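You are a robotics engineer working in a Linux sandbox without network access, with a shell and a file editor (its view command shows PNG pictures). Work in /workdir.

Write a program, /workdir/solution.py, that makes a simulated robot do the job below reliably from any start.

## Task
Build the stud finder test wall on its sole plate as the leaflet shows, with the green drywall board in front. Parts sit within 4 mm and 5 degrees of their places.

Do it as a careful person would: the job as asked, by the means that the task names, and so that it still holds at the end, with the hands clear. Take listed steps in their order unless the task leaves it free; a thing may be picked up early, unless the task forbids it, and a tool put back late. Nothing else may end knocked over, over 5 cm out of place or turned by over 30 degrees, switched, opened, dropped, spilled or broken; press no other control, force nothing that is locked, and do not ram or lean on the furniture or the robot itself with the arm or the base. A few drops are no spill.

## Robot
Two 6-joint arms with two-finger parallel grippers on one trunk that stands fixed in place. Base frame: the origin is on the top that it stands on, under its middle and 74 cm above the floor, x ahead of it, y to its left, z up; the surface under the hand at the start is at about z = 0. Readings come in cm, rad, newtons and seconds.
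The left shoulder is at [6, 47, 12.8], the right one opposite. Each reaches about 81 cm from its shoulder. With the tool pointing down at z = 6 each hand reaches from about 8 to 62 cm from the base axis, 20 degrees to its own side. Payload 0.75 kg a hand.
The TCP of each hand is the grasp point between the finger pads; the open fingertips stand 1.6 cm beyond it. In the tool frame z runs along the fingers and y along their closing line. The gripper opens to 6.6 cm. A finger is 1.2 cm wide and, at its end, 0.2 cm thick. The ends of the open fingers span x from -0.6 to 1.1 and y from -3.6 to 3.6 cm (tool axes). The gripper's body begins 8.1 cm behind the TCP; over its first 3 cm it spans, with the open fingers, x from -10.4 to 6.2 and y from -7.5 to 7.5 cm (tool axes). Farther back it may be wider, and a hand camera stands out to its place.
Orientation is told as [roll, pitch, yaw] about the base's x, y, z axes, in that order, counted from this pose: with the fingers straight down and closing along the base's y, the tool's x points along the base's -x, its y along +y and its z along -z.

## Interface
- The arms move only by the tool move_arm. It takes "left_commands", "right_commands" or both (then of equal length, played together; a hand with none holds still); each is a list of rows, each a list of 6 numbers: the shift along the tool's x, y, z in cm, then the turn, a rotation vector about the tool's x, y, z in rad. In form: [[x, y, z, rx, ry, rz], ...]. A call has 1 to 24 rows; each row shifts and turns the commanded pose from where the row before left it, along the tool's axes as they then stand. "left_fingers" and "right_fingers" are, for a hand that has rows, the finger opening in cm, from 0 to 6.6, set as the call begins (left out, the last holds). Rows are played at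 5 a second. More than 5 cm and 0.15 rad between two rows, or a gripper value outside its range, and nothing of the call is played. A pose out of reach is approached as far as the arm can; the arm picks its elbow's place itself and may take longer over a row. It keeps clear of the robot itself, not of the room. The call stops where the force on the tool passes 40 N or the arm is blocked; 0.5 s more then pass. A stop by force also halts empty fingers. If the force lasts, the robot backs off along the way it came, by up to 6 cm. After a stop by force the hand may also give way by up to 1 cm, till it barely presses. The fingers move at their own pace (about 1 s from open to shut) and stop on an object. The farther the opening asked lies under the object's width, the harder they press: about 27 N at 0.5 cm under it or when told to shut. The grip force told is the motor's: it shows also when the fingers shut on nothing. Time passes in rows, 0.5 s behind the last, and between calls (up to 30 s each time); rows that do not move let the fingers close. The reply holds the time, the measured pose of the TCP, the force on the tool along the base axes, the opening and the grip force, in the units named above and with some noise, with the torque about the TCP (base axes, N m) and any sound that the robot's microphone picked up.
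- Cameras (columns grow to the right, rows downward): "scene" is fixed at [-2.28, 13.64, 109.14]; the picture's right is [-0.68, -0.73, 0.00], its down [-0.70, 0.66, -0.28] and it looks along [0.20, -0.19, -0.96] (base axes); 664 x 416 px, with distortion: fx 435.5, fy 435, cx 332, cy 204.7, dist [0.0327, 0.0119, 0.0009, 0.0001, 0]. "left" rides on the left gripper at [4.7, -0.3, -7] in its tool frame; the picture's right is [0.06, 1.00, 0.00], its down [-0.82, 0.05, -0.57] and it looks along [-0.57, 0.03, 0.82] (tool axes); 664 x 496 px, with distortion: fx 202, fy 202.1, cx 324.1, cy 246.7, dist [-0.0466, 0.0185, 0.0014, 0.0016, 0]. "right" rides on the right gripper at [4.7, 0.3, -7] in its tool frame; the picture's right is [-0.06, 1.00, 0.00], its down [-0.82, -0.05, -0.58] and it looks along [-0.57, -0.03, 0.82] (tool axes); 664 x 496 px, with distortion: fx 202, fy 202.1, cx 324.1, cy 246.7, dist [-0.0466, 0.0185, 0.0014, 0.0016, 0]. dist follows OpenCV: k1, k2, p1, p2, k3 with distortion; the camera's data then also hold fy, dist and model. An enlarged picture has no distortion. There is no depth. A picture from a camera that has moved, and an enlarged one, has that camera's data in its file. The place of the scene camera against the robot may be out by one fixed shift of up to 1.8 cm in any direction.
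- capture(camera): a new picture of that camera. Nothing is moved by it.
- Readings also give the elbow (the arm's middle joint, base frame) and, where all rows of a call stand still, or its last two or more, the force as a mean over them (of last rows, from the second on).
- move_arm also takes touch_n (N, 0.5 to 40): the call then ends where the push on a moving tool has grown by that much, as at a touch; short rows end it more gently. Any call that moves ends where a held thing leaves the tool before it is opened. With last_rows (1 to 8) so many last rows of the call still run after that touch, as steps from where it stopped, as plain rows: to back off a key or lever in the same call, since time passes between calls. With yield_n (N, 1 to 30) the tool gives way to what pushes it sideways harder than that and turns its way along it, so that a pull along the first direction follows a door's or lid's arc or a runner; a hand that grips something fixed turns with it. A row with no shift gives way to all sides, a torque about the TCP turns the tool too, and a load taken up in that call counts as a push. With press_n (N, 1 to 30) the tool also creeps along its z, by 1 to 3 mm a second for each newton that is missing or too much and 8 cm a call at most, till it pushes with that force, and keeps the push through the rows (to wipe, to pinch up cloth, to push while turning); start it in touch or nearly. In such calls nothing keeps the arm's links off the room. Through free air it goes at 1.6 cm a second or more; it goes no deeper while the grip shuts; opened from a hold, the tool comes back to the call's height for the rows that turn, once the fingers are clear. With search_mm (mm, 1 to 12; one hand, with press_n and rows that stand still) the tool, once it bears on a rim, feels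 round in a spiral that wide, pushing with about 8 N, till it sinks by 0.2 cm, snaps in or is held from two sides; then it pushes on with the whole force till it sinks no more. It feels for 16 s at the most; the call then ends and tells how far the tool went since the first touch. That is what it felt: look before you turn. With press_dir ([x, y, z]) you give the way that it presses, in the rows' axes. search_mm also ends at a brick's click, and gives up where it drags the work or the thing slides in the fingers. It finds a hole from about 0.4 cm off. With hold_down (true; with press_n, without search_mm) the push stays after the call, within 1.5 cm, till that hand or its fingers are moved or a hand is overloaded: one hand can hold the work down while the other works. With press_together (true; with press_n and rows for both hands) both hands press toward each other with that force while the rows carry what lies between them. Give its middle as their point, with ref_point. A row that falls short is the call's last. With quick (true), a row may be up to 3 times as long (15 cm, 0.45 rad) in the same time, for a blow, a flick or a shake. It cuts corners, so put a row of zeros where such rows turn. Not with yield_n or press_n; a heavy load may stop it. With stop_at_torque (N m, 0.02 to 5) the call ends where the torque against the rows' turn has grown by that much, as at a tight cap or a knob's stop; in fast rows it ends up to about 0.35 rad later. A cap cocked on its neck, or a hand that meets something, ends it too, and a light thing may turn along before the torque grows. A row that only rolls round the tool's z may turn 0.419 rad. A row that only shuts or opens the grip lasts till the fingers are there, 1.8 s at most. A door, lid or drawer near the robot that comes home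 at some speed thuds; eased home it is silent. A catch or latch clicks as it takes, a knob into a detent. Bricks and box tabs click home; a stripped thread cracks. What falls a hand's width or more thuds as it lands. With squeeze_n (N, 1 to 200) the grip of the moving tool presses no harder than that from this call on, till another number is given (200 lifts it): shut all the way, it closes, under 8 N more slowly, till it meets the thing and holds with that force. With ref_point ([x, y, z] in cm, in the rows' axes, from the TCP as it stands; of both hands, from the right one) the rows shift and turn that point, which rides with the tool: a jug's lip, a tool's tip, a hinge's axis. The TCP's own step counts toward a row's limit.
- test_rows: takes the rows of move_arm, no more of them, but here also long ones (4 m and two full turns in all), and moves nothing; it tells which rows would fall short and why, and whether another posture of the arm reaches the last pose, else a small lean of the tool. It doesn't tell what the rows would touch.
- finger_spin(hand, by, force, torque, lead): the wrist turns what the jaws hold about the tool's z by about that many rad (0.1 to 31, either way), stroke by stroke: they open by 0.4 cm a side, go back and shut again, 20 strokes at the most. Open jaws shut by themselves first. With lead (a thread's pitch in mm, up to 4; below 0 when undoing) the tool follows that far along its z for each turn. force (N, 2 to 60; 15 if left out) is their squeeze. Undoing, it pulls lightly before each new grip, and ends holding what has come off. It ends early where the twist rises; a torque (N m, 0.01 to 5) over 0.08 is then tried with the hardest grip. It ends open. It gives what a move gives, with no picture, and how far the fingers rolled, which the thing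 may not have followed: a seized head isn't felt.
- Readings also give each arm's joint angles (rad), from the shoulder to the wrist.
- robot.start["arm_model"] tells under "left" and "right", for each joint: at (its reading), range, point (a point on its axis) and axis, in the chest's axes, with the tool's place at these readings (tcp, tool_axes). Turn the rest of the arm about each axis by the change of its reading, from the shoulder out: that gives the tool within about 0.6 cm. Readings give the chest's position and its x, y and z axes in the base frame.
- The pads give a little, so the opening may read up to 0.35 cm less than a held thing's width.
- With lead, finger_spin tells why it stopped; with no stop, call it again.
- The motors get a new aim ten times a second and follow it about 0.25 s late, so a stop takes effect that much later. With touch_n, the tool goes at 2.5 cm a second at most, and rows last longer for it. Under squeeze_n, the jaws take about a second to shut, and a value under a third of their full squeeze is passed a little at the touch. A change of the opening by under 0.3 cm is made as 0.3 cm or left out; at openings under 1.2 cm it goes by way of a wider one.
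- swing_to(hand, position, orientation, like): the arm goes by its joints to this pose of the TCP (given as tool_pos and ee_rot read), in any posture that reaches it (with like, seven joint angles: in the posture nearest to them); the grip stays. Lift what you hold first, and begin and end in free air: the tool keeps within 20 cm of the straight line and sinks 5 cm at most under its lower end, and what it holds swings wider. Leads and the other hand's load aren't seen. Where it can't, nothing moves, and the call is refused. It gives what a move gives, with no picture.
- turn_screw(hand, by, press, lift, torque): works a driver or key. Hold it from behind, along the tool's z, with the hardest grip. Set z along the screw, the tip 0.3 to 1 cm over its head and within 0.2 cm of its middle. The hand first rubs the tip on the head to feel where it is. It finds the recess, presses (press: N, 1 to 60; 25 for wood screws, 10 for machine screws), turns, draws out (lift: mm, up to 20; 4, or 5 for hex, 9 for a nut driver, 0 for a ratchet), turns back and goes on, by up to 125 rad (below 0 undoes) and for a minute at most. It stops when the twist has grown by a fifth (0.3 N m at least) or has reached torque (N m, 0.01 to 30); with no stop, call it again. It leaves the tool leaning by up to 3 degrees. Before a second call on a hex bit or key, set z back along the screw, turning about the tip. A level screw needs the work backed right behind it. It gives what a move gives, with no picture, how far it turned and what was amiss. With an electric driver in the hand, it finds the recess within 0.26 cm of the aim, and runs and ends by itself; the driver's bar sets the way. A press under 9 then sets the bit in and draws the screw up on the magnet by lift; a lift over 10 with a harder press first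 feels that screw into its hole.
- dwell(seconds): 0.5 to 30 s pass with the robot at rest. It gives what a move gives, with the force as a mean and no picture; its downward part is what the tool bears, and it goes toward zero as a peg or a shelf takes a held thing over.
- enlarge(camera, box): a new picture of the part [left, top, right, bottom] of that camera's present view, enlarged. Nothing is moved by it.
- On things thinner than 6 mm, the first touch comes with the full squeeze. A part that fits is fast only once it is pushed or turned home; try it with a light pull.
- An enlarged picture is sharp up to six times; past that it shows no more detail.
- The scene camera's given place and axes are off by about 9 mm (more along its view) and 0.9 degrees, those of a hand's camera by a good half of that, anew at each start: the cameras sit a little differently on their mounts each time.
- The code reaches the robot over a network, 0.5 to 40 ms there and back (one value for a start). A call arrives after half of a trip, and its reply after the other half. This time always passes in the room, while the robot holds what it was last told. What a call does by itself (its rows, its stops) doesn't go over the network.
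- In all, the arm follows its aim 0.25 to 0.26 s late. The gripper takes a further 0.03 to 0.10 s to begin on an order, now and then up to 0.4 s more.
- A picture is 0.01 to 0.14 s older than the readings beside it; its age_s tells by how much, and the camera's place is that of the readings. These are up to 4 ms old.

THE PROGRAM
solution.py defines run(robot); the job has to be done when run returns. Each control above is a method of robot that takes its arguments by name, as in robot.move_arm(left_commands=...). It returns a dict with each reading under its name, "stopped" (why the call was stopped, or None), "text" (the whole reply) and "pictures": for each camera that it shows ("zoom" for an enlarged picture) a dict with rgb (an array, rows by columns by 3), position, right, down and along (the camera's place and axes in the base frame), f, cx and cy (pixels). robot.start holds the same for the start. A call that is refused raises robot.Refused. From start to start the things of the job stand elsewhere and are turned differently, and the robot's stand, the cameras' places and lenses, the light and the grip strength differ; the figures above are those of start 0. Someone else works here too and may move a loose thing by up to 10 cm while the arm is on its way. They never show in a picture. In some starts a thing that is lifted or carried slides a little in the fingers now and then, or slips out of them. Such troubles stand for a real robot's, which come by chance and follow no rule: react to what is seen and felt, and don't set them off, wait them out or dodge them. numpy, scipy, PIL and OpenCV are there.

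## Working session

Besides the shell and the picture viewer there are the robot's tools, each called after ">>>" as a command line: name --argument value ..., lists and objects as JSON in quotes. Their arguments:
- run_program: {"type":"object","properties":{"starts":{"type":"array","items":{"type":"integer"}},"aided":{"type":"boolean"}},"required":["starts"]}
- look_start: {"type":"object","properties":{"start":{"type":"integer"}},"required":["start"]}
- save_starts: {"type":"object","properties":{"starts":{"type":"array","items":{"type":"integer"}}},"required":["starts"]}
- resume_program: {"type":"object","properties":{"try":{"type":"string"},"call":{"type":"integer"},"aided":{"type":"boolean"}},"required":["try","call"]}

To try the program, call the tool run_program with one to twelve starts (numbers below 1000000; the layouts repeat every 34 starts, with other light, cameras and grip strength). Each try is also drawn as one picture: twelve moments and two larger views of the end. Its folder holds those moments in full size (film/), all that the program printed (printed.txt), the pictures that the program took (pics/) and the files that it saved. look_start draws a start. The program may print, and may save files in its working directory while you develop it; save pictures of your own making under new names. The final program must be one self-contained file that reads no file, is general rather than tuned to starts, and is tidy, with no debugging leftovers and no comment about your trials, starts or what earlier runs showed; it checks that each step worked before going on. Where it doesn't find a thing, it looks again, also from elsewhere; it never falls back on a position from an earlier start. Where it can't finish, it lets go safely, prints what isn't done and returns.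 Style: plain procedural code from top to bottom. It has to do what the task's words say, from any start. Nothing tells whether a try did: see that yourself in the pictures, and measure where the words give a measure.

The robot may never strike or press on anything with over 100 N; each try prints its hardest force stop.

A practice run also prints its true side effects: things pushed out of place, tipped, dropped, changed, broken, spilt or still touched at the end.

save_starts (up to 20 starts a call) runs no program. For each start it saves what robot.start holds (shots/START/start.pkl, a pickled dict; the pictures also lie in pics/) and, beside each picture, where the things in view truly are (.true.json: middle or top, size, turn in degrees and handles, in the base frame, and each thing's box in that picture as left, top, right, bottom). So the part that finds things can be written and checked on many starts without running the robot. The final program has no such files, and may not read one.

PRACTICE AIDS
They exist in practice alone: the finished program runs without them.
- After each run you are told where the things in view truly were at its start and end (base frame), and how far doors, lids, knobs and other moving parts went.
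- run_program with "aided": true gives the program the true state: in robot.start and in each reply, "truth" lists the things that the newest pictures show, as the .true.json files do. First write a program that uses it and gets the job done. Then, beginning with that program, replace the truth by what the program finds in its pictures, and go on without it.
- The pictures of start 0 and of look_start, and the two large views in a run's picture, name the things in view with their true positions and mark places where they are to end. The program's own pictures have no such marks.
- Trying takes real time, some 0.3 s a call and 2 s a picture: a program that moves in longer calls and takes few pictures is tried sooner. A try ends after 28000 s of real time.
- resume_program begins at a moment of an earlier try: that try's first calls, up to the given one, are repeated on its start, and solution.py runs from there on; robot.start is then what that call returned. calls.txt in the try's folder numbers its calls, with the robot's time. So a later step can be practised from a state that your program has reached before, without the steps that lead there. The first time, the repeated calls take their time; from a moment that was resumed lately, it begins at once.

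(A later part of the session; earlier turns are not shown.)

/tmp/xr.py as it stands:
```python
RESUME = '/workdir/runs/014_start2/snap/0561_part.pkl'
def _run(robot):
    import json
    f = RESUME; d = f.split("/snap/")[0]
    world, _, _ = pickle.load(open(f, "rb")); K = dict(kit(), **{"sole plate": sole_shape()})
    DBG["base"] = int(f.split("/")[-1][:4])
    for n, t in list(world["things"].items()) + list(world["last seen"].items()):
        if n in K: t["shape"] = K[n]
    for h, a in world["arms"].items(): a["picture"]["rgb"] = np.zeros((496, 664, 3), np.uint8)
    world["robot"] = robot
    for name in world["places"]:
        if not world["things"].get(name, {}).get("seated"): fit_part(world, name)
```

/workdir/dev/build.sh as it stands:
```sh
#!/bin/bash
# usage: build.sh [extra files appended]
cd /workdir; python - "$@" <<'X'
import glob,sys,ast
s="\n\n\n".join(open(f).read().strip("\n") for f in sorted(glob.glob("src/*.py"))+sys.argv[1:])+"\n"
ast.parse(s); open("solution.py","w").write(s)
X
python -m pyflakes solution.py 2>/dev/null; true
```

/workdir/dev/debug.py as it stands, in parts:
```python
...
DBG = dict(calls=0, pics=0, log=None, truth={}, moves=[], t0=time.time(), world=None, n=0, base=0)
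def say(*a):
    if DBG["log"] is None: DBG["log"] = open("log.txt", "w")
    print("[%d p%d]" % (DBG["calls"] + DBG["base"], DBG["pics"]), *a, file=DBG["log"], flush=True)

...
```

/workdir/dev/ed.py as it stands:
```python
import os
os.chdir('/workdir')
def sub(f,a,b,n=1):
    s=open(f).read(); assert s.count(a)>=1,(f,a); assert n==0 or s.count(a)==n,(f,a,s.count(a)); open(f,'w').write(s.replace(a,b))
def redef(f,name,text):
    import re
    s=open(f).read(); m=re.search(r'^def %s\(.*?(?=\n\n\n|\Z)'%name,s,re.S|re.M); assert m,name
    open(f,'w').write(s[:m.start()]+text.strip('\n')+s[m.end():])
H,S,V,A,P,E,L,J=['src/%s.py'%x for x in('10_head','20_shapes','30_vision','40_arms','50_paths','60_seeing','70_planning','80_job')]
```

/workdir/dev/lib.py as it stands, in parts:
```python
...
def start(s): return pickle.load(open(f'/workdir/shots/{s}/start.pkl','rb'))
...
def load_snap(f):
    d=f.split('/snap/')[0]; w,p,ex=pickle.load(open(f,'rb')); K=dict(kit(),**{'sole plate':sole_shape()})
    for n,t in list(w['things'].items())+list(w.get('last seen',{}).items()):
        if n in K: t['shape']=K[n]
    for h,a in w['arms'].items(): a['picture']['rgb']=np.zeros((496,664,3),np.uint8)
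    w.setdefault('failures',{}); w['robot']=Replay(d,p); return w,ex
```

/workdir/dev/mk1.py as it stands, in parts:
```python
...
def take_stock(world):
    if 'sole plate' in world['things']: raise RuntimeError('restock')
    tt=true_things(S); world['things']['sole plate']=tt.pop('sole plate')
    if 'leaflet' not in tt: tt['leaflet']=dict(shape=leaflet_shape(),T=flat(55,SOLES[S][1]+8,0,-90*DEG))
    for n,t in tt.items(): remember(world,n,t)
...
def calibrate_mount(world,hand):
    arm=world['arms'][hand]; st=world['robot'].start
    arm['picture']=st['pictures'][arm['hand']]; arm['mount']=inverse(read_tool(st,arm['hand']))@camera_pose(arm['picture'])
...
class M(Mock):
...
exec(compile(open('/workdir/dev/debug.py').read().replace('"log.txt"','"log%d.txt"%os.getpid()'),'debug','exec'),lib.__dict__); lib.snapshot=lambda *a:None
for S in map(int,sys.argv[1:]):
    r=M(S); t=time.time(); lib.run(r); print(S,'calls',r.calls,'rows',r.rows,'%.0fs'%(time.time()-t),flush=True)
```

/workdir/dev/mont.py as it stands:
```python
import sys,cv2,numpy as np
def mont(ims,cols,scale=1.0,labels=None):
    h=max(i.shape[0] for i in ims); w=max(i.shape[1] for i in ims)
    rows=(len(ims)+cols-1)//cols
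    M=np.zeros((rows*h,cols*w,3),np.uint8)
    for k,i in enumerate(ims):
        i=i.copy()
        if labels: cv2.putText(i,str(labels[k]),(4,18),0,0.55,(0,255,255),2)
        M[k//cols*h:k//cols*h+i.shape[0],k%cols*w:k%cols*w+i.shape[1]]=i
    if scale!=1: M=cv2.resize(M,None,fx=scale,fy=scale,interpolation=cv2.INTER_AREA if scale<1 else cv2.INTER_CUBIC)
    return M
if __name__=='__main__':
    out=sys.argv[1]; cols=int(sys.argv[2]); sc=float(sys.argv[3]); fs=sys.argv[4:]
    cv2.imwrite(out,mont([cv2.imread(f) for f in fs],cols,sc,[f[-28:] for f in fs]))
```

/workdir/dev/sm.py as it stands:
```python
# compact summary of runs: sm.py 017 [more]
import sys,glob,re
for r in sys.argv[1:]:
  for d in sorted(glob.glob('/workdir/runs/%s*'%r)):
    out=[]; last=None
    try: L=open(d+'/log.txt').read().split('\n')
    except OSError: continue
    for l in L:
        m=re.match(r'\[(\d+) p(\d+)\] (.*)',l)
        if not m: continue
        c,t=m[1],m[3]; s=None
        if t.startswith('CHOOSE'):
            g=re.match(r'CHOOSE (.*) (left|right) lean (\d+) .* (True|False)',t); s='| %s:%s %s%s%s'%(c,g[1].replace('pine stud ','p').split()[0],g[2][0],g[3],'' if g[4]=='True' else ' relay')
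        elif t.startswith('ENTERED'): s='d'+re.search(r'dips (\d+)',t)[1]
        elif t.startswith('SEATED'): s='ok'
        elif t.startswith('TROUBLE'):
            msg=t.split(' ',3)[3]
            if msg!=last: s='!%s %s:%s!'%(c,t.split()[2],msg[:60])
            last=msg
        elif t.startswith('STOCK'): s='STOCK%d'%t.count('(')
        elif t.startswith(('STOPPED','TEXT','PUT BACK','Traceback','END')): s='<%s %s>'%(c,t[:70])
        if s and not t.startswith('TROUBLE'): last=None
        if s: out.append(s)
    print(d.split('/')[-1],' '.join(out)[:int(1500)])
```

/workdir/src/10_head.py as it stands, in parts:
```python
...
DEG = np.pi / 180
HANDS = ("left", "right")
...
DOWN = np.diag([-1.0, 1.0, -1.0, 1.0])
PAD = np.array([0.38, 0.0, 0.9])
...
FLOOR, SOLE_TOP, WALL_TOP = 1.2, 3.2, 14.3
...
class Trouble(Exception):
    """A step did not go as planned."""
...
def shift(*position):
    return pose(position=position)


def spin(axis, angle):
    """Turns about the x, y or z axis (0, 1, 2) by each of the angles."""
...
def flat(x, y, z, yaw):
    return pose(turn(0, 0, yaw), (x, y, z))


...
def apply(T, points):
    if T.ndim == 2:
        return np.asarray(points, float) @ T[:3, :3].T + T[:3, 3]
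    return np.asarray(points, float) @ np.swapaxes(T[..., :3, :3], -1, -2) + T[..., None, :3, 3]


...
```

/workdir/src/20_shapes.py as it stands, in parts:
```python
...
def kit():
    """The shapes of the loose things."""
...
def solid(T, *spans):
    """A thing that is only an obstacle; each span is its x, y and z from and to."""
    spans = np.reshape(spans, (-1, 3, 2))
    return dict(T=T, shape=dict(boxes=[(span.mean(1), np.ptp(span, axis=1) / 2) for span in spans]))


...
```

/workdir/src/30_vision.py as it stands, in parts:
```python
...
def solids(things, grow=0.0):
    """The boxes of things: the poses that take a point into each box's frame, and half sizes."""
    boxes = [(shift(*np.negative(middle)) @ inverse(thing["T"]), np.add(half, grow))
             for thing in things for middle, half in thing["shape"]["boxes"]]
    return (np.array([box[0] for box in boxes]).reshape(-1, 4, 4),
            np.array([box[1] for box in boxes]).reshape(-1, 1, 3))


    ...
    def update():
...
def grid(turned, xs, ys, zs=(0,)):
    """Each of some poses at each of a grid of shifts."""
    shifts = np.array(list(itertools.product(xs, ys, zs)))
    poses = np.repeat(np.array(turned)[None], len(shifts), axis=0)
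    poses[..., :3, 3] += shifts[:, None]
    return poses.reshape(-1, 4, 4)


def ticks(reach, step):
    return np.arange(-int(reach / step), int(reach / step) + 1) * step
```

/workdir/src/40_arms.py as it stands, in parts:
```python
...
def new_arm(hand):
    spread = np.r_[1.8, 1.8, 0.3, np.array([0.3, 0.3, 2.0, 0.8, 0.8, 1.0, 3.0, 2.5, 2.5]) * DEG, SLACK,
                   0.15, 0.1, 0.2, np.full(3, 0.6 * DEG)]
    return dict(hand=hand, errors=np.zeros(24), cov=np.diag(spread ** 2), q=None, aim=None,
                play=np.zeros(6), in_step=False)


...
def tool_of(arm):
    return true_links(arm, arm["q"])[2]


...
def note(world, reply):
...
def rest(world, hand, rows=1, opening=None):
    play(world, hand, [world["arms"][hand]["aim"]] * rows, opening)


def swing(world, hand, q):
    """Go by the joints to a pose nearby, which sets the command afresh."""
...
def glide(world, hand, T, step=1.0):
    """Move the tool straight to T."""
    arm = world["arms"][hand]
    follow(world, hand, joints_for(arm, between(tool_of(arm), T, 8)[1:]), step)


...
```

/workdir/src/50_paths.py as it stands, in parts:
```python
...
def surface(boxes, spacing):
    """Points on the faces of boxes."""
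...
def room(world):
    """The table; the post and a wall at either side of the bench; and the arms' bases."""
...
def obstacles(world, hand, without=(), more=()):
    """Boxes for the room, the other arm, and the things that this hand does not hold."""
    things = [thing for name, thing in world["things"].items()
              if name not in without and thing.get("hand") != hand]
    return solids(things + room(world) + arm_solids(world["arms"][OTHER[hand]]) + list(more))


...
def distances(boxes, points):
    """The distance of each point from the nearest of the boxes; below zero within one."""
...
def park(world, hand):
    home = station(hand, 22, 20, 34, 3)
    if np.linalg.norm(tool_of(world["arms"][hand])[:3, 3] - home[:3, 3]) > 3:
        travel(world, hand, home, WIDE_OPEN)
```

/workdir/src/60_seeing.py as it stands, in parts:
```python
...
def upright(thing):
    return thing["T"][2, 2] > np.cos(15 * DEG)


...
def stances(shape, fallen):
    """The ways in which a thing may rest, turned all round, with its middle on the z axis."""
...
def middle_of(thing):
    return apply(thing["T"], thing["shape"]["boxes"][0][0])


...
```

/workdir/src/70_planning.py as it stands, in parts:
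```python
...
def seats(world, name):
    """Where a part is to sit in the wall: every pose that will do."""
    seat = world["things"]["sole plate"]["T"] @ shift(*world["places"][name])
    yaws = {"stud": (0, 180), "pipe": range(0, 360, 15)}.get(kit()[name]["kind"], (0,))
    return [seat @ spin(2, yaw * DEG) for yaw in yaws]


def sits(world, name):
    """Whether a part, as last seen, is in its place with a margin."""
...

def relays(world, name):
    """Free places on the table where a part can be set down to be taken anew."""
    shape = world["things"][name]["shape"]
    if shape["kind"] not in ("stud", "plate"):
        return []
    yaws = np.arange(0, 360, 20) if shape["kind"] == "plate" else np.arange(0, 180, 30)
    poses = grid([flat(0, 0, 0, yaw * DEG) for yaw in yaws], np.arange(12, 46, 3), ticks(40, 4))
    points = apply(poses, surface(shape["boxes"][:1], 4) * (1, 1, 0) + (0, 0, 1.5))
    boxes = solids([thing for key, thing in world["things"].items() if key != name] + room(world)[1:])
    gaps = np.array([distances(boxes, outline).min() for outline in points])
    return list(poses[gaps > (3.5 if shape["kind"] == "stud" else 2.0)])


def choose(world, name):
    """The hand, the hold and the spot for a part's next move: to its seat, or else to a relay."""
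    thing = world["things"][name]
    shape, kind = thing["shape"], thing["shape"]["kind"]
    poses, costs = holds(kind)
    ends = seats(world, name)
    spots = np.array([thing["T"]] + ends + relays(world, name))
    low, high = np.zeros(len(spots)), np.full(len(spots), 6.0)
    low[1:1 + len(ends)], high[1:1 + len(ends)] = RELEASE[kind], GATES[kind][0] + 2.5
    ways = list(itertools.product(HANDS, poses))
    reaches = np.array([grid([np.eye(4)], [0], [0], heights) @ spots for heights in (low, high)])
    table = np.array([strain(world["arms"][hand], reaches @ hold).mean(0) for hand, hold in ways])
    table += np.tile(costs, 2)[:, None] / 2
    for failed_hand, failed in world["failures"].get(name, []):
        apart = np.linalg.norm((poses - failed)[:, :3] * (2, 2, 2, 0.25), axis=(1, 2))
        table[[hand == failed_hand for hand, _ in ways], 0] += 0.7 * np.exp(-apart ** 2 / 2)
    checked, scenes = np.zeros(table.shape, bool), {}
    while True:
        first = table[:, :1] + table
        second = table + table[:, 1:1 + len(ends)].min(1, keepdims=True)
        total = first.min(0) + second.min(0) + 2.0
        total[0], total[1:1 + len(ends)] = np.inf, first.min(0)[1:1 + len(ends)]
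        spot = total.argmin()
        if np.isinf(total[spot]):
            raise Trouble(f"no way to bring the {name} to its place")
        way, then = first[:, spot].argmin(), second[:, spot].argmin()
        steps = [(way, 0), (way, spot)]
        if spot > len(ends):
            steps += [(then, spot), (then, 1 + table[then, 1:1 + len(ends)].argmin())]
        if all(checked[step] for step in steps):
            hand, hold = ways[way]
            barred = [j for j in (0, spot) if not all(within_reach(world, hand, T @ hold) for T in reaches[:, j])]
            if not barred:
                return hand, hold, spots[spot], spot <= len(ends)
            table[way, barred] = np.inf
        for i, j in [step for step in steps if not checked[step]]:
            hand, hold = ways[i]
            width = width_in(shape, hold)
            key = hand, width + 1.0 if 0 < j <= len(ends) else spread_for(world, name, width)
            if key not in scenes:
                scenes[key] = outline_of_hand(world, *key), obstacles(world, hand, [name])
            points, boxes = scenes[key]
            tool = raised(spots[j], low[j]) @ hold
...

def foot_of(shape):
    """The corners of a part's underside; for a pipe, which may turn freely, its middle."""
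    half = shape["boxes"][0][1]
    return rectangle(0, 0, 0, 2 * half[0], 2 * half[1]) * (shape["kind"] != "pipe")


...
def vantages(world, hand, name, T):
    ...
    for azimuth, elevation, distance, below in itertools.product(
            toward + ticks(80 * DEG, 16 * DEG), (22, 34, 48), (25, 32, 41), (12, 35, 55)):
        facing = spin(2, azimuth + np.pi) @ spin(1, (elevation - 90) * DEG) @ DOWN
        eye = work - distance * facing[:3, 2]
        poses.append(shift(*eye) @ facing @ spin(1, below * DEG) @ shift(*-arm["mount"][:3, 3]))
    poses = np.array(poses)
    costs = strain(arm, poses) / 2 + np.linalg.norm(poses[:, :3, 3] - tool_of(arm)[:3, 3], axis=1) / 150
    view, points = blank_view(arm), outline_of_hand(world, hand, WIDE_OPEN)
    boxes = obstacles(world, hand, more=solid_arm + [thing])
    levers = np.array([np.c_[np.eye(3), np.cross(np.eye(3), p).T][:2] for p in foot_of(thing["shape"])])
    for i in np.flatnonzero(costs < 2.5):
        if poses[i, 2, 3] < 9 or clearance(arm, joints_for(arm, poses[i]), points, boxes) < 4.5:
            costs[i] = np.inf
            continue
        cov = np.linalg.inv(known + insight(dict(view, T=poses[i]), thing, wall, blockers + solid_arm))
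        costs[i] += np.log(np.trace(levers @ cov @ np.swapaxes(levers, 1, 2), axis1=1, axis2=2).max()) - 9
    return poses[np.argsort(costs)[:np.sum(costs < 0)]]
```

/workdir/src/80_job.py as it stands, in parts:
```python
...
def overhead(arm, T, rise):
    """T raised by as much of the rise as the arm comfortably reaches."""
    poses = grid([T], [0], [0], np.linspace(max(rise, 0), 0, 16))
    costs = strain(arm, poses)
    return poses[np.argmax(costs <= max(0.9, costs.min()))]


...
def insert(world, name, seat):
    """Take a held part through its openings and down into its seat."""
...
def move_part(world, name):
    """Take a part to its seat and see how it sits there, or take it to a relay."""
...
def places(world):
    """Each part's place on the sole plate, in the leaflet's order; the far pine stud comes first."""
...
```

View /tmp/m1.png

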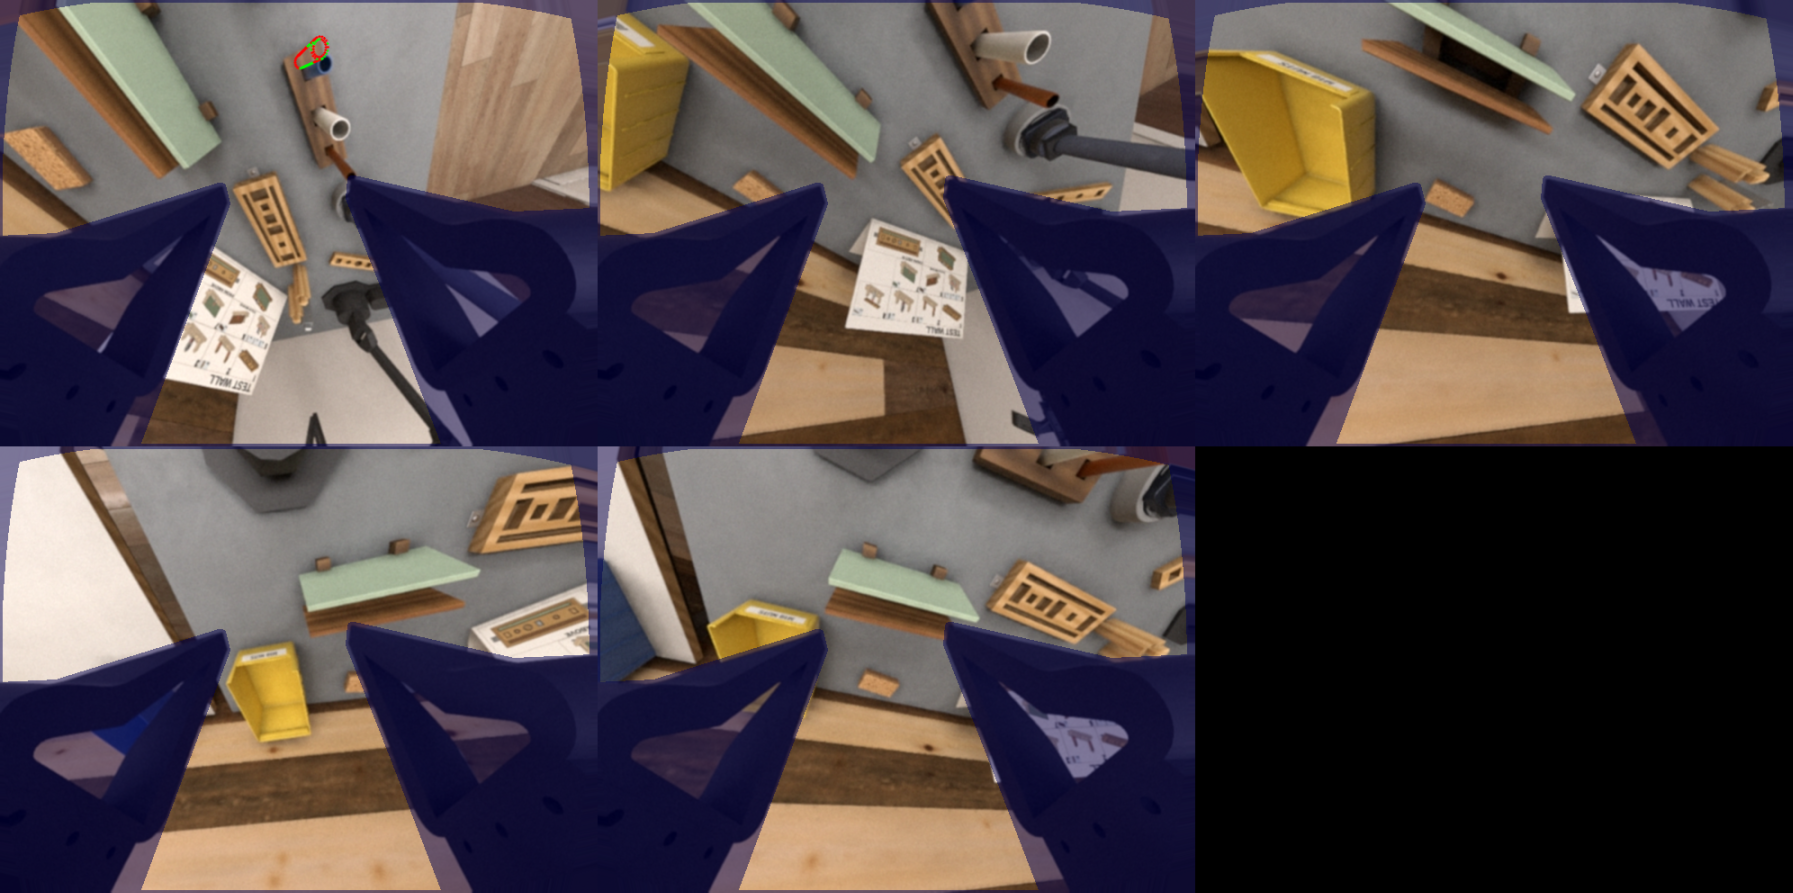

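```bash
cd /workdir && python - <<'X'
import sys,re; sys.path.insert(0,'dev')
from ed import *
sub(L,'''def choose(world, name):
    """The hand, the hold and the spot for a part's next move: to its seat, or else to a relay."""''','''def plan(world, name):
    """The cost, hand, hold and spot of a part's next move, and whether that spot is its seat."""''')
sub(L,'''            raise Trouble(f"no way to bring the {name} to its place")
''','''            return np.inf, None
''')
sub(L,'''                return hand, hold, spots[spot], spot <= len(ends)
''','''                return total[spot], (hand, hold, spots[spot], spot <= len(ends))
''')
sub(L,'''def foot_of(shape):''','''def choose(world, name):
    """The best plan for a part; either end of a fallen pipe may become its top."""
    thing = world["things"][name]
    poses, plans = [thing["T"]], []
    if thing["shape"]["kind"] == "pipe" and not upright(thing):
        poses.append(thing["T"] @ shift(0, 0, 15.8) @ spin(0, np.pi))
    for T in poses:
        thing["T"] = T
        plans.append((*plan(world, name), T))
    cost, move, thing["T"] = min(plans, key=lambda entry: entry[0])
    if np.isinf(cost):
        raise Trouble(f"no way to bring the {name} to its place")
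    return move


def foot_of(shape):''')
X
cd dev; cat > mk2.py <<'X'
# fallen parts on the kinematic mock: mk2.py seed count [kinds]
import lib,os,sys
from lib import *
src=open('/workdir/dev/mk1.py').read().split('for S in map')[0]; exec(src)
seed,count=int(sys.argv[1]),int(sys.argv[2]); kinds=sys.argv[3:] or ['stud','pipe']
class Done(Exception): pass
for k in range(seed,seed+count):
    rng=np.random.default_rng(k); S=int(rng.integers(34)); r=M(S)
    w={"robot":r,"arms":{h:new_arm(h) for h in HANDS},"things":{},"last seen":{},"origins":{},"failures":{}}
    note(w,r.start)
    for h,a in w['arms'].items():
        lib.swing(w,h,a['q']+(0,-.22,.06,0,.06,0)); lib.park(w,h); calibrate_mount(w,h)
    take_stock(w); w['places']=places(w); names=list(w['places'])
    name=rng.choice([n for n in names if kit()[n]['kind'] in kinds]); name=str(name)
    for n in names[:names.index(name)]: w['things'][n].update(T=seats(w,n)[0],seated=True)
    t=w['things'][name]; st=stances(t['shape'],True); a=middle_of(t)[:2]; b=seats(w,name)[0][:2,3]
    boxes=solids([x for n,x in w['things'].items() if n!=name]+room(w)[1:])
    while True:
        p=a+(b-a)*rng.choice([0,0,rng.random()])+rng.normal(size=2)*7; T=shift(*p,0)@st[rng.integers(len(st))]
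        if distances(boxes,apply(T,surface(t['shape']['boxes'],1))).min()>.3: break
    t['T']=T; t0=time.time(); n0=[]
    c0=lib.choose
    def ch(world,name):
        m=c0(world,name); n0.append('%s%d%s'%(m[0][0],round(np.degrees(np.arccos(-m[1][2,2]))),'' if m[3] else 'R')); return m
    lib.choose=ch
    try:
        for _ in range(3):
            if not lib.sits(w,name): lib.move_part(w,name)
        res='ok' if lib.sits(w,name) else 'not seated'
    except Trouble as e: res='FAIL '+str(e)
    lib.choose=c0
    print(k,'S',S,name,'at',np.round(p),'dir %.0f'%(np.arctan2(T[1,2],T[0,2])/DEG),n0,res,'%.0fs'%(time.time()-t0),flush=True)
X
(timeout 550 python mk2.py 0 20 stud > /tmp/a.txt 2>&1 & timeout 550 python mk2.py 100 20 pipe > /tmp/b.txt 2>&1; wait); cat /tmp/a.txt /tmp/b.txt
```

```text
Traceback (most recent call last):
  File "/workdir/dev/mk2.py", line 12, in <module>
    lib.swing(w,h,a['q']+(0,-.22,.06,0,.06,0)); lib.park(w,h); calibrate_mount(w,h)
                                                ~~~~~~~~^^^^^
  File "/workdir/src/50_paths.py", line 142, in park
    travel(world, hand, home, WIDE_OPEN)
    ~~~~~~^^^^^^^^^^^^^^^^^^^^^^^^^^^^^^
  File "/workdir/src/50_paths.py", line 131, in travel
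    play(world, hand, np.vstack([aims] + [aims[-1]] * 2 * (path is legs[-1])), opening)
    ~~~~^^^^^^^^^^^^^^^^^^^^^^^^^^^^^^^^^^^^^^^^^^^^^^^^^^^^^^^^^^^^^^^^^^^^^^^^^^^^^^^
  File "debug", line 56, in new
    for h,a in w['arms'].items(): a['picture']['rgb']=np.zeros((496,664,3),np.uint8)
                  ^^^^^^^^^^^^^^^^^
  File "debug", line 80, in _play_after
KeyError: 'force'
Traceback (most recent call last):
  File "/workdir/dev/mk2.py", line 12, in <module>
    lib.swing(w,h,a['q']+(0,-.22,.06,0,.06,0)); lib.park(w,h); calibrate_mount(w,h)
                                                ~~~~~~~~^^^^^
  File "/workdir/src/50_paths.py", line 142, in park
    travel(world, hand, home, WIDE_OPEN)
    ~~~~~~^^^^^^^^^^^^^^^^^^^^^^^^^^^^^^
  File "/workdir/src/50_paths.py", line 131, in travel
    play(world, hand, np.vstack([aims] + [aims[-1]] * 2 * (path is legs[-1])), opening)
    ~~~~^^^^^^^^^^^^^^^^^^^^^^^^^^^^^^^^^^^^^^^^^^^^^^^^^^^^^^^^^^^^^^^^^^^^^^^^^^^^^^^
  File "debug", line 56, in new
    for h,a in w['arms'].items(): a['picture']['rgb']=np.zeros((496,664,3),np.uint8)
                  ^^^^^^^^^^^^^^^^^
  File "debug", line 80, in _play_after
KeyError: 'force'
```

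```bash
cd /workdir/dev; sed -i 's/w={"robot":r,/w={"robot":lib.Spy(r),/' mk2.py
(timeout 550 python mk2.py 0 20 stud > /tmp/a.txt 2>&1 & timeout 550 python mk2.py 100 20 pipe > /tmp/b.txt 2>&1; wait); cat /tmp/a.txt /tmp/b.txt | cut -c1-200 | head -60
```

```text
0 S 28 pine stud 2 at [29. 23.] dir 110 [] FAIL no way to bring the pine stud 2 to its place 0s
1 S 16 pine stud 1 at [33. 37.] dir -130 [] FAIL no way to bring the pine stud 1 to its place 0s
2 S 28 pine stud 1 at [29. 37.] dir 0 [] FAIL no way to bring the pine stud 1 to its place 0s
3 S 27 pine stud 2 at [16.  6.] dir -150 [] FAIL no way to bring the pine stud 2 to its place 0s
4 S 24 steel stud at [28. 21.] dir -150 ['l62'] ok 2s
5 S 22 steel stud at [44. 33.] dir 10 ['l62'] ok 2s
6 S 15 pine stud 1 at [23. 24.] dir -10 [] FAIL no way to bring the pine stud 1 to its place 0s
7 S 32 pine stud 2 at [24. 20.] dir -170 ['l62'] ok 1s
8 S 24 pine stud 2 at [38. 15.] dir 150 [] FAIL no way to bring the pine stud 2 to its place 0s
9 S 14 steel stud at [27. 47.] dir 70 ['l52'] ok 2s
10 S 26 steel stud at [24. 24.] dir -130 [] FAIL no way to bring the steel stud to its place 0s
11 S 4 pine stud 2 at [29. 13.] dir 70 [] FAIL no way to bring the pine stud 2 to its place 0s
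12 S 20 pine stud 2 at [17. 12.] dir 120 ['l62R', 'r20'] ok 1s
13 S 30 steel stud at [40. 41.] dir -140 ['l52'] ok 2s
14 S 5 steel stud at [31. 51.] dir -180 ['l72R', 'l10'] ok 1s
15 S 31 steel stud at [34. 39.] dir -30 [] FAIL no way to bring the steel stud to its place 0s
16 S 18 pine stud 1 at [39. 22.] dir 150 [] FAIL no way to bring the pine stud 1 to its place 0s
17 S 25 steel stud at [30. 43.] dir -90 ['l52R', 'l0'] ok 2s
18 S 30 pine stud 1 at [22. 28.] dir -70 ['l62'] ok 1s
19 S 20 pine stud 1 at [30. 17.] dir -160 ['l62'] ok 1s
100 S 26 blue conduit at [  5. -28.] dir -72 ['r72'] ok 3s
101 S 10 blue conduit at [ 27. -35.] dir -36 ['r72'] ok 4s
102 S 15 copper pipe at [ -2. -20.] dir -162 ['r72'] ok 4s
103 S 18 copper pipe at [ 34. -32.] dir -180 ['r72'] ok 3s
104 S 23 blue conduit at [ 15. -27.] dir -96 [] FAIL no way to bring the blue conduit to its place 1s
105 S 9 white pipe at [ 11. -22.] dir -78 ['r72'] ok 3s
106 S 18 blue conduit at [ 30. -54.] dir -114 ['r52'] ok 3s
107 S 3 white pipe at [ 29. -31.] dir -108 [] FAIL no way to bring the white pipe to its place 1s
108 S 0 blue conduit at [ 25. -40.] dir -144 [] FAIL no way to bring the blue conduit to its place 0s
109 S 18 white pipe at [ 24. -39.] dir -132 [] FAIL no way to bring the white pipe to its place 1s
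110 S 20 blue conduit at [ 18. -37.] dir -54 ['r52'] ok 4s
111 S 16 copper pipe at [  1. -21.] dir -48 [] FAIL no way to bring the copper pipe to its place 1s
112 S 6 copper pipe at [ -1. -17.] dir -96 ['r62'] ok 5s
113 S 9 copper pipe at [  9. -18.] dir -156 ['r52'] ok 5s
114 S 5 blue conduit at [ -0. -22.] dir -6 ['r52'] ok 5s
115 S 21 blue conduit at [ 27. -29.] dir -138 ['r72'] ok 3s
116 S 8 copper pipe at [  1. -24.] dir -12 ['r52'] ok 5s
117 S 4 blue conduit at [ 36. -49.] dir -72 ['r52'] ok 3s
118 S 13 blue conduit at [ 26. -33.] dir -84 ['r52'] ok 4s
119 S 14 blue conduit at [ 10. -11.] dir -72 ['r72'] ok 4s
```

```bash
cd /workdir && python - <<'X'
import sys,re; sys.path.insert(0,'dev')
from ed import *
redef(L,'holds','''
def holds(kind, fallen):
    """The ways to take a part between the pads, each with a cost; leaning adds to the reach."""
    height, offsets, step = {"stud": (9.8, [0], 90), "pipe": (13.8, [0], 15),
                             "plate": (1.15, ticks(6, 3), 180), "board": (12.2, [-3, 0, 3], 180)}[kind]
    leans, spots = (-12, 0, 10, 20, 28, 36, 44, 52, 62, 72), [(offset, 0) for offset in offsets]
    if fallen:
        leans, spots, step = range(-132, 133, 12), [(0, 0), (0, -3.5), (0, -7)], max(step, 90)
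    ways = list(itertools.product(spots, range(0, 360, step), leans))
    poses = [flat(x, 0, height + z, yaw * DEG) @ spin(1, -lean * DEG) @ DOWN @ shift(*-PAD)
             for (x, z), yaw, lean in ways]
    costs = [np.hypot(*spot) / 5 + (min(abs(lean), 72) / 42) ** 2 for spot, _, lean in ways]
    return np.array(poses), np.array(costs)
''')
redef(L,'relays','''
def relays(world, name):
    """Free places on the table where a part can be set down to be taken anew."""
    thing = world["things"][name]
    shape, kind = thing["shape"], thing["shape"]["kind"]
    turned = [spin(2, yaw * DEG) for yaw in {"stud": range(0, 180, 30), "plate": range(0, 360, 20)}.get(kind, ())]
    if not upright(thing):
        turned += [spin(2, yaw * DEG) @ shift(*-middle_of(thing)[:2], 0) @ thing["T"] for yaw in range(0, 360, 30)]
    if not turned:
        return []
    poses = grid(turned, np.arange(12, 46, 3), ticks(40, 4))
    points = apply(poses, surface(shape["boxes"][:1], 4))
    points[..., 2] = 1.5
    boxes = solids([other for key, other in world["things"].items() if key != name] + room(world)[1:])
    gaps = np.array([distances(boxes, outline).min() for outline in points])
    return list(poses[gaps > (2.0 if kind == "plate" else 3.5)])
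''')
sub(L,'poses, costs = holds(kind)','poses, costs = holds(kind, not upright(thing))')
X
cd dev; (timeout 550 python mk2.py 0 20 stud > /tmp/a.txt 2>&1 & timeout 550 python mk2.py 100 20 pipe > /tmp/b.txt 2>&1; wait); cat /tmp/a.txt /tmp/b.txt | cut -c1-200 | head -60
```

```text
0 S 28 pine stud 2 at [29. 23.] dir 110 ['l48'] ok 2s
1 S 16 pine stud 1 at [33. 37.] dir -130 ['l24'] ok 3s
2 S 28 pine stud 1 at [29. 37.] dir 0 [] FAIL no way to bring the pine stud 1 to its place 1s
3 S 27 pine stud 2 at [16.  6.] dir -150 ['r84R', 'r48'] ok 10s
4 S 24 steel stud at [28. 21.] dir -150 ['l48'] ok 4s
5 S 22 steel stud at [44. 33.] dir 10 ['l60'] ok 4s
6 S 15 pine stud 1 at [23. 24.] dir -10 ['l108R', 'l36'] ok 22s
7 S 32 pine stud 2 at [24. 20.] dir -170 ['l48'] ok 3s
8 S 24 pine stud 2 at [38. 15.] dir 150 ['l96R', 'l48'] ok 7s
9 S 14 steel stud at [27. 47.] dir 70 ['l36'] ok 3s
10 S 26 steel stud at [24. 24.] dir -130 ['l60R', 'l10'] ok 4s
11 S 4 pine stud 2 at [29. 13.] dir 70 ['r120R', 'r36'] ok 7s
12 S 20 pine stud 2 at [17. 12.] dir 120 ['l60R', 'r20'] ok 3s
13 S 30 steel stud at [40. 41.] dir -140 ['l36'] ok 4s
14 S 5 steel stud at [31. 51.] dir -180 ['l72R', 'l10'] ok 4s
15 S 31 steel stud at [34. 39.] dir -30 ['l96R', 'l20'] ok 6s
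16 S 18 pine stud 1 at [39. 22.] dir 150 [] FAIL no way to bring the pine stud 1 to its place 2s
17 S 25 steel stud at [30. 43.] dir -90 ['l48R', 'l0'] ok 4s
18 S 30 pine stud 1 at [22. 28.] dir -70 ['l60'] ok 3s
19 S 20 pine stud 1 at [30. 17.] dir -160 ['l36'] ok 2s
100 S 26 blue conduit at [  5. -28.] dir -72 ['r84'] ok 7s
101 S 10 blue conduit at [ 27. -35.] dir -36 ['r60'] ok 10s
102 S 15 copper pipe at [ -2. -20.] dir -162 ['r84'] ok 8s
103 S 18 copper pipe at [ 34. -32.] dir -180 ['r60'] ok 10s
104 S 23 blue conduit at [ 15. -27.] dir -96 ['r96'] ok 7s
105 S 9 white pipe at [ 11. -22.] dir -78 ['r72'] ok 7s
106 S 18 blue conduit at [ 30. -54.] dir -114 ['r36'] ok 9s
107 S 3 white pipe at [ 29. -31.] dir -108 [] FAIL no way to bring the white pipe to its place 3s
108 S 0 blue conduit at [ 25. -40.] dir -144 ['r96'] ok 11s
109 S 18 white pipe at [ 24. -39.] dir -132 ['r96'] ok 13s
110 S 20 blue conduit at [ 18. -37.] dir -54 ['r36'] ok 6s
111 S 16 copper pipe at [  1. -21.] dir -48 ['r72'] ok 8s
112 S 6 copper pipe at [ -1. -17.] dir -96 ['r60'] ok 9s
113 S 9 copper pipe at [  9. -18.] dir -156 ['r48'] ok 8s
114 S 5 blue conduit at [ -0. -22.] dir -6 ['r60'] ok 6s
115 S 21 blue conduit at [ 27. -29.] dir -138 ['r84'] ok 9s
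116 S 8 copper pipe at [  1. -24.] dir -12 ['r60'] ok 8s
117 S 4 blue conduit at [ 36. -49.] dir -72 ['r36'] ok 12s
118 S 13 blue conduit at [ 26. -33.] dir -84 ['r36'] ok 7s
119 S 14 blue conduit at [ 10. -11.] dir -72 ['r60'] ok 14s
```

```bash
cd /workdir && cat dev/res.sh dev/x_resume.py; ls runs/019_start5/snap/*part* runs/019_start13/snap/*part*; sed -n 1,12p runs/019_start5/calls.txt | cut -c1-150
```

```text
#!/bin/bash
# res.sh <run dir> <call>: build a program that goes on from that part snapshot
cd /workdir; f=$(ls /workdir/runs/$1/snap/$(printf %04d $2)_part.pkl)
sed "s#RESUME_FILE#'$f'#" dev/x_resume.py > /tmp/xr.py; dev/build.sh dev/debug.py /tmp/xr.py
RESUME = RESUME_FILE
def _run(robot):
    import json
    f = RESUME; d = f.split("/snap/")[0]
    world, _, _ = pickle.load(open(f, "rb")); K = dict(kit(), **{"sole plate": sole_shape()})
    DBG["base"] = int(f.split("/")[-1][:4])
    for n, t in list(world["things"].items()) + list(world["last seen"].items()):
        if n in K: t["shape"] = K[n]
    for h, a in world["arms"].items(): a["picture"]["rgb"] = np.zeros((496, 664, 3), np.uint8)
    world["robot"] = robot; world.setdefault("failures", {})
    for name in world["places"]:
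        if not world["things"].get(name, {}).get("seated"): fit_part(world, name)
runs/019_start13/snap/0033_part.pkl
runs/019_start13/snap/0088_part.pkl
runs/019_start13/snap/0132_part.pkl
runs/019_start13/snap/0179_part.pkl
runs/019_start13/snap/0228_part.pkl
runs/019_start13/snap/0317_part.pkl
runs/019_start13/snap/0383_part.pkl
runs/019_start13/snap/0462_part.pkl
runs/019_start13/snap/0511_part.pkl
runs/019_start5/snap/0031_part.pkl
runs/019_start5/snap/0079_part.pkl
runs/019_start5/snap/0134_part.pkl
runs/019_start5/snap/0183_part.pkl
runs/019_start5/snap/0231_part.pkl
runs/019_start5/snap/0314_part.pkl
runs/019_start5/snap/0401_part.pkl
runs/019_start5/snap/0467_part.pkl
runs/019_start5/snap/0551_part.pkl
1 1.0 s swing_to
2 6.4 s move_arm
3 7.3 s move_arm
4 9.5 s move_arm
5 9.5 s capture
6 10.7 s swing_to
7 14.7 s move_arm
8 16.8 s move_arm
9 16.9 s capture
10 20.2 s move_arm
11 20.3 s capture
12 22.1 s move_arm
```

```bash
cd /workdir && python - <<'X'
import sys,re; sys.path.insert(0,'dev')
from ed import *
sub(L,'''    for failed_hand, failed in world''','''    if kind == "pipe":
        table[np.tile(apply(poses, [PAD])[:, 0, 2] < WALL_TOP - FLOOR, 2), 1:1 + len(ends)] = np.inf
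    for failed_hand, failed in world''')
sub(L,'''    boxes = obstacles(world, hand, more=solid_arm + [thing])
''','''    clutter = solid(shift(*world["things"]["sole plate"]["T"][:3, 3]), (24, 99, -99, 99, 0, 13))
    boxes = obstacles(world, hand, more=solid_arm + [thing, clutter])
''')
X
cat > dev/x_drop.py <<'X'
# forced drops, to practise the recovery
_lift0 = lift
def lift(world, name):
    if "drops" not in DBG:
        rng = DBG["rng"] = np.random.default_rng(int(abs(world["robot"].start["left_tool_pos"][0]) * 1000))
        names = list(world["places"])
        DBG["drops"] = {names[rng.integers(3)], names[4 + rng.integers(3)], names[rng.integers(7)]} if not DROP_ONLY else set(DROP_ONLY)
    if name not in DBG["drops"]: return _lift0(world, name)
    DBG["drops"].discard(name); rng = DBG["rng"]; thing = world["things"][name]; hand = thing["hand"]; arm = world["arms"][hand]
    h = rng.uniform(4, 16); glide(world, hand, overhead(arm, tool_of(arm), 3.5), 0.8); glide(world, hand, overhead(arm, tool_of(arm), h - 3.5), 2.0)
    say("DROP", name, "from %.1f" % h); del thing["hand"]
    rest(world, hand, 3, thing["width"] + 0.6); rest(world, hand, 5, 0)
    raise Trouble("forced drop")
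DROP_ONLY = None
_fit0 = fit_part
def fit_part(world, name):
    try: _fit0(world, name)
    except Trouble as e:
        print("lost", name, e)
        if kit()[name]["kind"] != "pipe": raise
X
sed -i "s/'PUT BACK','Traceback'/'PUT BACK','DROP','Traceback'/" dev/sm.py
cd dev; (timeout 550 python mk2.py 100 10 pipe > /tmp/a.txt 2>&1 & timeout 550 python mk2.py 110 10 pipe > /tmp/b.txt 2>&1; wait); cat /tmp/a.txt /tmp/b.txt | cut -c1-200 | head -60; cd ..; dev/build.sh dev/debug.py dev/x_drop.py
```

```text
100 S 26 blue conduit at [  5. -28.] dir -72 ['r84'] ok 6s
101 S 10 blue conduit at [ 27. -35.] dir -36 ['r60'] ok 9s
102 S 15 copper pipe at [ -2. -20.] dir -162 ['r84'] ok 8s
103 S 18 copper pipe at [ 34. -32.] dir -180 ['r60'] ok 16s
104 S 23 blue conduit at [ 15. -27.] dir -96 ['r96'] ok 6s
105 S 9 white pipe at [ 11. -22.] dir -78 ['r72'] ok 6s
106 S 18 blue conduit at [ 30. -54.] dir -114 ['r36'] ok 10s
107 S 3 white pipe at [ 29. -31.] dir -108 [] FAIL no way to bring the white pipe to its place 4s
108 S 0 blue conduit at [ 25. -40.] dir -144 ['r96'] ok 13s
109 S 18 white pipe at [ 24. -39.] dir -132 ['r96'] ok 11s
110 S 20 blue conduit at [ 18. -37.] dir -54 ['r36'] ok 6s
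111 S 16 copper pipe at [  1. -21.] dir -48 ['r72'] ok 8s
112 S 6 copper pipe at [ -1. -17.] dir -96 ['r60'] ok 9s
113 S 9 copper pipe at [  9. -18.] dir -156 ['r48'] ok 8s
114 S 5 blue conduit at [ -0. -22.] dir -6 ['r60'] ok 6s
115 S 21 blue conduit at [ 27. -29.] dir -138 ['r84'] ok 8s
116 S 8 copper pipe at [  1. -24.] dir -12 ['r60'] ok 8s
117 S 4 blue conduit at [ 36. -49.] dir -72 ['r36'] ok 10s
118 S 13 blue conduit at [ 26. -33.] dir -84 ['r36'] ok 6s
119 S 14 blue conduit at [ 10. -11.] dir -72 ['r60'] ok 13s
```

>>> run_program --starts '[15,17,19,20,21,22]' --aided true

```text
start 15: the program ran to its end; ended at 1481 s after 797 calls; force stops 3, the hardest at 52 N; side effects: none; picture: runs/020_start15/film.png
truly, at the start (base frame, cm): pine stud middle [22.6, 24.7, 6.7], turned -10.0 degrees; steel stud middle [35.6, 30.0, 6.7], turned 162.0 degrees; pine stud middle [17.9, 16.9, 6.7], turned -39.0 degrees; top plate middle [3.4, 23.3, 0.9], turned 128.0 degrees; copper pipe middle [12.0, -18.7, 8.5], turned -80.0 degrees; white pipe middle [13.1, -25.1, 8.5], turned -80.0 degrees; blue conduit middle [14.3, -31.5, 8.5], turned -80.0 degrees; drywall board middle [36.3, -38.8, 7.3], turned -117.0 degrees; plywood board middle [41.6, -41.5, 7.3], turned -117.0 degrees; test wall leaflet middle [54.9, 2.4, 13.3], turned -103.0 degrees; board stand middle [39.0, -40.2, 1.3], turned -117.0 degrees; sanding block middle [62.0, -38.0, 1.5], turned -98.0 degrees; parts bin middle [58.0, -64.0, 6.3], turned -86.0 degrees; pipe block middle [13.1, -25.1, 1.5], turned -80.0 degrees
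truly, at the end (base frame, cm): pine stud middle [26.0, 2.8, 7.9], turned 90.0 degrees; steel stud middle [26.0, -8.0, 7.9], turned 90.0 degrees; pine stud middle [26.0, -18.8, 7.9], turned 90.0 degrees; top plate middle [26.0, -8.0, 13.4], turned -90.0 degrees; copper pipe middle [25.9, -2.7, 9.1], turned -91.0 degrees; white pipe middle [22.7, -23.5, 2.8], turned -44.0 degrees; blue conduit middle [25.9, -15.5, 9.1], turned -65.0 degrees; drywall board middle [22.8, -8.1, 7.7], turned -90.0 degrees; plywood board middle [29.2, -7.9, 7.7], turned -90.0 degrees; board stand middle [38.8, -40.1, 1.3], turned -117.0 degrees; pipe block middle [13.1, -25.2, 1.5], turned -80.0 degrees
lost white pipe the right arm was stopped: stopped in row 9 (right hand): the force on the tool passed its limit at 52 N (the readings are from after the stop); the commanded pose is now the measured one
Not in place: white pipe

start 17: the program ran to its end; ended at 1221 s after 726 calls; force stops 0; side effects: none; picture: runs/020_start17/film.png
truly, at the start (base frame, cm): pine stud middle [33.4, 34.5, 6.7], turned -79.0 degrees; steel stud middle [22.6, 41.4, 6.7], turned -115.0 degrees; pine stud middle [25.2, 19.9, 6.7], turned -55.0 degrees; top plate middle [8.8, 28.9, 0.9], turned -152.0 degrees; copper pipe middle [9.4, -20.0, 8.5], turned -57.0 degrees; white pipe middle [13.0, -25.4, 8.5], turned -57.0 degrees; blue conduit middle [16.5, -30.9, 8.5], turned -57.0 degrees; drywall board middle [35.5, -23.0, 7.3], turned -122.0 degrees; plywood board middle [40.6, -26.2, 7.3], turned -122.0 degrees; board stand middle [38.1, -24.6, 1.3], turned -122.0 degrees; parts bin middle [63.0, -54.0, 6.3], turned -86.0 degrees; test wall leaflet middle [60.0, 3.8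, 13.3], turned -91.0 degrees; sanding block middle [67.0, -28.0, 1.5], turned -98.0 degrees; pipe block middle [13.0, -25.4, 1.5], turned -57.0 degrees
truly, at the end (base frame, cm): pine stud middle [31.0, 12.8, 7.9], turned -90.0 degrees; steel stud middle [31.0, 2.0, 7.9], turned 90.0 degrees; pine stud middle [31.0, -8.8, 7.9], turned -90.0 degrees; top plate middle [31.0, 1.9, 13.4], turned -90.0 degrees; copper pipe middle [31.1, 7.4, 9.1], turned -43.0 degrees; white pipe middle [30.9, -1.9, 9.1], turned -79.0 degrees; blue conduit middle [30.9, -5.6, 9.1], turned -27.0 degrees; drywall board middle [27.7, 2.0, 7.7], turned -90.0 degrees; plywood board middle [34.2, 2.1, 7.7], turned -90.0 degrees; pipe block middle [12.8, -25.6, 1.5], turned -57.0 degrees; board stand middle [38.2, -24.7, 1.3], turned -123.0 degrees
The wall is built.

start 19: the program ran to its end; ended at 2515 s after 1434 calls; force stops 0; side effects: none; picture: runs/020_start19/film.png
truly, at the start (base frame, cm): pine stud middle [33.7, 29.3, 6.7], turned -87.0 degrees; steel stud middle [39.9, 25.5, 6.7], turned 57.0 degrees; pine stud middle [30.3, 18.7, 6.7], turned -94.0 degrees; top plate middle [20.0, 26.9, 0.9], turned -78.0 degrees; copper pipe middle [15.2, -17.4, 8.5], turned -93.0 degrees; white pipe middle [14.9, -23.9, 8.5], turned -93.0 degrees; blue conduit middle [14.5, -30.4, 8.5], turned -93.0 degrees; drywall board middle [35.3, -40.1, 7.3], turned -59.0 degrees; plywood board middle [40.5, -37.1, 7.3], turned -59.0 degrees; board stand middle [37.9, -38.6, 1.3], turned -59.0 degrees; pipe block middle [14.9, -23.9, 1.5], turned -93.0 degrees; test wall leaflet middle [57.0, 2.1, 13.3], turned -84.0 degrees; sanding block middle [67.0, -33.0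, 1.5], turned -98.0 degrees; parts bin middle [63.0, -59.0, 6.3], turned -86.0 degrees
truly, at the end (base frame, cm): pine stud middle [31.0, 7.8, 7.9], turned -90.0 degrees; steel stud middle [31.0, -3.0, 7.9], turned -90.0 degrees; pine stud middle [31.0, -13.8, 7.9], turned 90.0 degrees; top plate middle [30.9, -3.0, 13.4], turned -90.0 degrees; copper pipe middle [31.0, 2.3, 9.1], turned -121.0 degrees; white pipe middle [30.9, -6.9, 9.1], turned -178.0 degrees; blue conduit middle [30.9, -10.5, 9.1], turned -77.0 degrees; drywall board middle [27.8, -3.0, 7.7], turned -90.0 degrees; plywood board middle [34.2, -2.9, 7.7], turned -90.0 degrees; board stand middle [37.8, -38.7, 1.3], turned -59.0 degrees; pipe block middle [14.9, -23.9, 1.5], turned -93.0 degrees
The wall is built.

start 20: the program ran to its end; ended at 1450 s after 572 calls; force stops 0; side effects: none; picture: runs/020_start20/film.png
truly, at the start (base frame, cm): pine stud middle [38.6, 27.0, 6.7], turned -86.0 degrees; steel stud middle [35.0, 33.0, 6.7], turned -176.0 degrees; pine stud middle [24.9, 20.7, 6.7], turned -112.0 degrees; top plate middle [8.9, 20.4, 0.9], turned 86.0 degrees; copper pipe middle [17.9, -14.9, 8.5], turned -89.0 degrees; white pipe middle [18.0, -21.4, 8.5], turned -89.0 degrees; blue conduit middle [18.1, -27.9, 8.5], turned -89.0 degrees; drywall board middle [36.0, -31.6, 7.3], turned -91.0 degrees; plywood board middle [42.0, -31.7, 7.3], turned -91.0 degrees; test wall leaflet middle [54.0, 15.8, 13.3], turned -91.0 degrees; pipe block middle [18.0, -21.4, 1.5], turned -89.0 degrees; board stand middle [39.0, -31.7, 1.3], turned -91.0 degrees
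truly, at the end (base frame, cm): pine stud middle [31.0, 7.8, 7.9], turned -90.0 degrees; steel stud middle [36.9, 45.7, 1.3], turned -114.0 degrees; pine stud middle [31.0, -13.8, 7.9], turned 90.0 degrees; top plate middle [8.9, 20.4, 0.9], turned 86.0 degrees; copper pipe middle [17.9, -14.9, 8.5], turned -89.0 degrees; white pipe middle [18.0, -21.4, 8.5], turned -89.0 degrees; blue conduit middle [18.1, -27.9, 8.5], turned -89.0 degrees; drywall board middle [36.0, -31.6, 7.3], turned -91.0 degrees; plywood board middle [42.0, -31.7, 7.3], turned -91.0 degrees; board stand middle [39.0, -31.7, 1.3], turned -91.0 degrees; pipe block middle [18.0, -21.4, 1.5], turned -89.0 degrees
lost steel stud no way to bring the steel stud to its place
Stopped: no way to bring the steel stud to its place
Not in place: top plate, drywall board, plywood board, copper pipe, blue conduit, white pipe, steel stud

start 21: the simulator could not run this start; take another

start 22: the program ran to its end; ended at 2504 s after 1138 calls; force stops 0; side effects: none; picture: runs/020_start22/film.png
truly, at the start (base frame, cm): pine stud middle [26.6, 16.0, 6.7], turned -95.0 degrees; steel stud middle [41.0, 24.7, 6.7], turned -104.0 degrees; pine stud middle [40.8, 12.1, 6.7], turned -108.0 degrees; top plate middle [13.8, 26.3, 0.9], turned -121.0 degrees; copper pipe middle [28.2, -23.5, 8.5], turned -113.0 degrees; white pipe middle [25.7, -29.5, 8.5], turned -113.0 degrees; blue conduit middle [23.1, -35.5, 8.5], turned -113.0 degrees; drywall board middle [40.5, -37.7, 7.3], turned -86.0 degrees; plywood board middle [46.5, -37.2, 7.3], turned -86.0 degrees; test wall leaflet middle [55.8, 5.2, 13.3], turned -92.0 degrees; pipe block middle [25.7, -29.5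, 1.5], turned -113.0 degrees; board stand middle [43.5, -37.5, 1.3], turned -86.0 degrees; sanding block middle [67.0, -33.0, 1.5], turned -98.0 degrees
truly, at the end (base frame, cm): pine stud middle [31.0, 7.8, 7.9], turned -90.0 degrees; steel stud middle [31.0, -3.0, 7.9], turned -90.0 degrees; pine stud middle [31.0, -13.8, 7.9], turned 90.0 degrees; top plate middle [31.1, -3.0, 13.4], turned -90.0 degrees; copper pipe middle [30.9, 2.4, 9.1], turned -124.0 degrees; white pipe middle [31.0, -6.8, 9.1], turned -92.0 degrees; blue conduit middle [26.3, -28.0, 3.8], turned -25.0 degrees; drywall board middle [27.8, -2.9, 7.7], turned -90.0 degrees; plywood board middle [34.2, -3.1, 7.7], turned -90.0 degrees; pipe block middle [25.5, -29.5, 1.5], turned -112.0 degrees; board stand middle [43.0, -37.6, 1.3], turned -86.0 degrees
lost blue conduit the blue conduit is no longer where it was
Not in place: blue conduit
```

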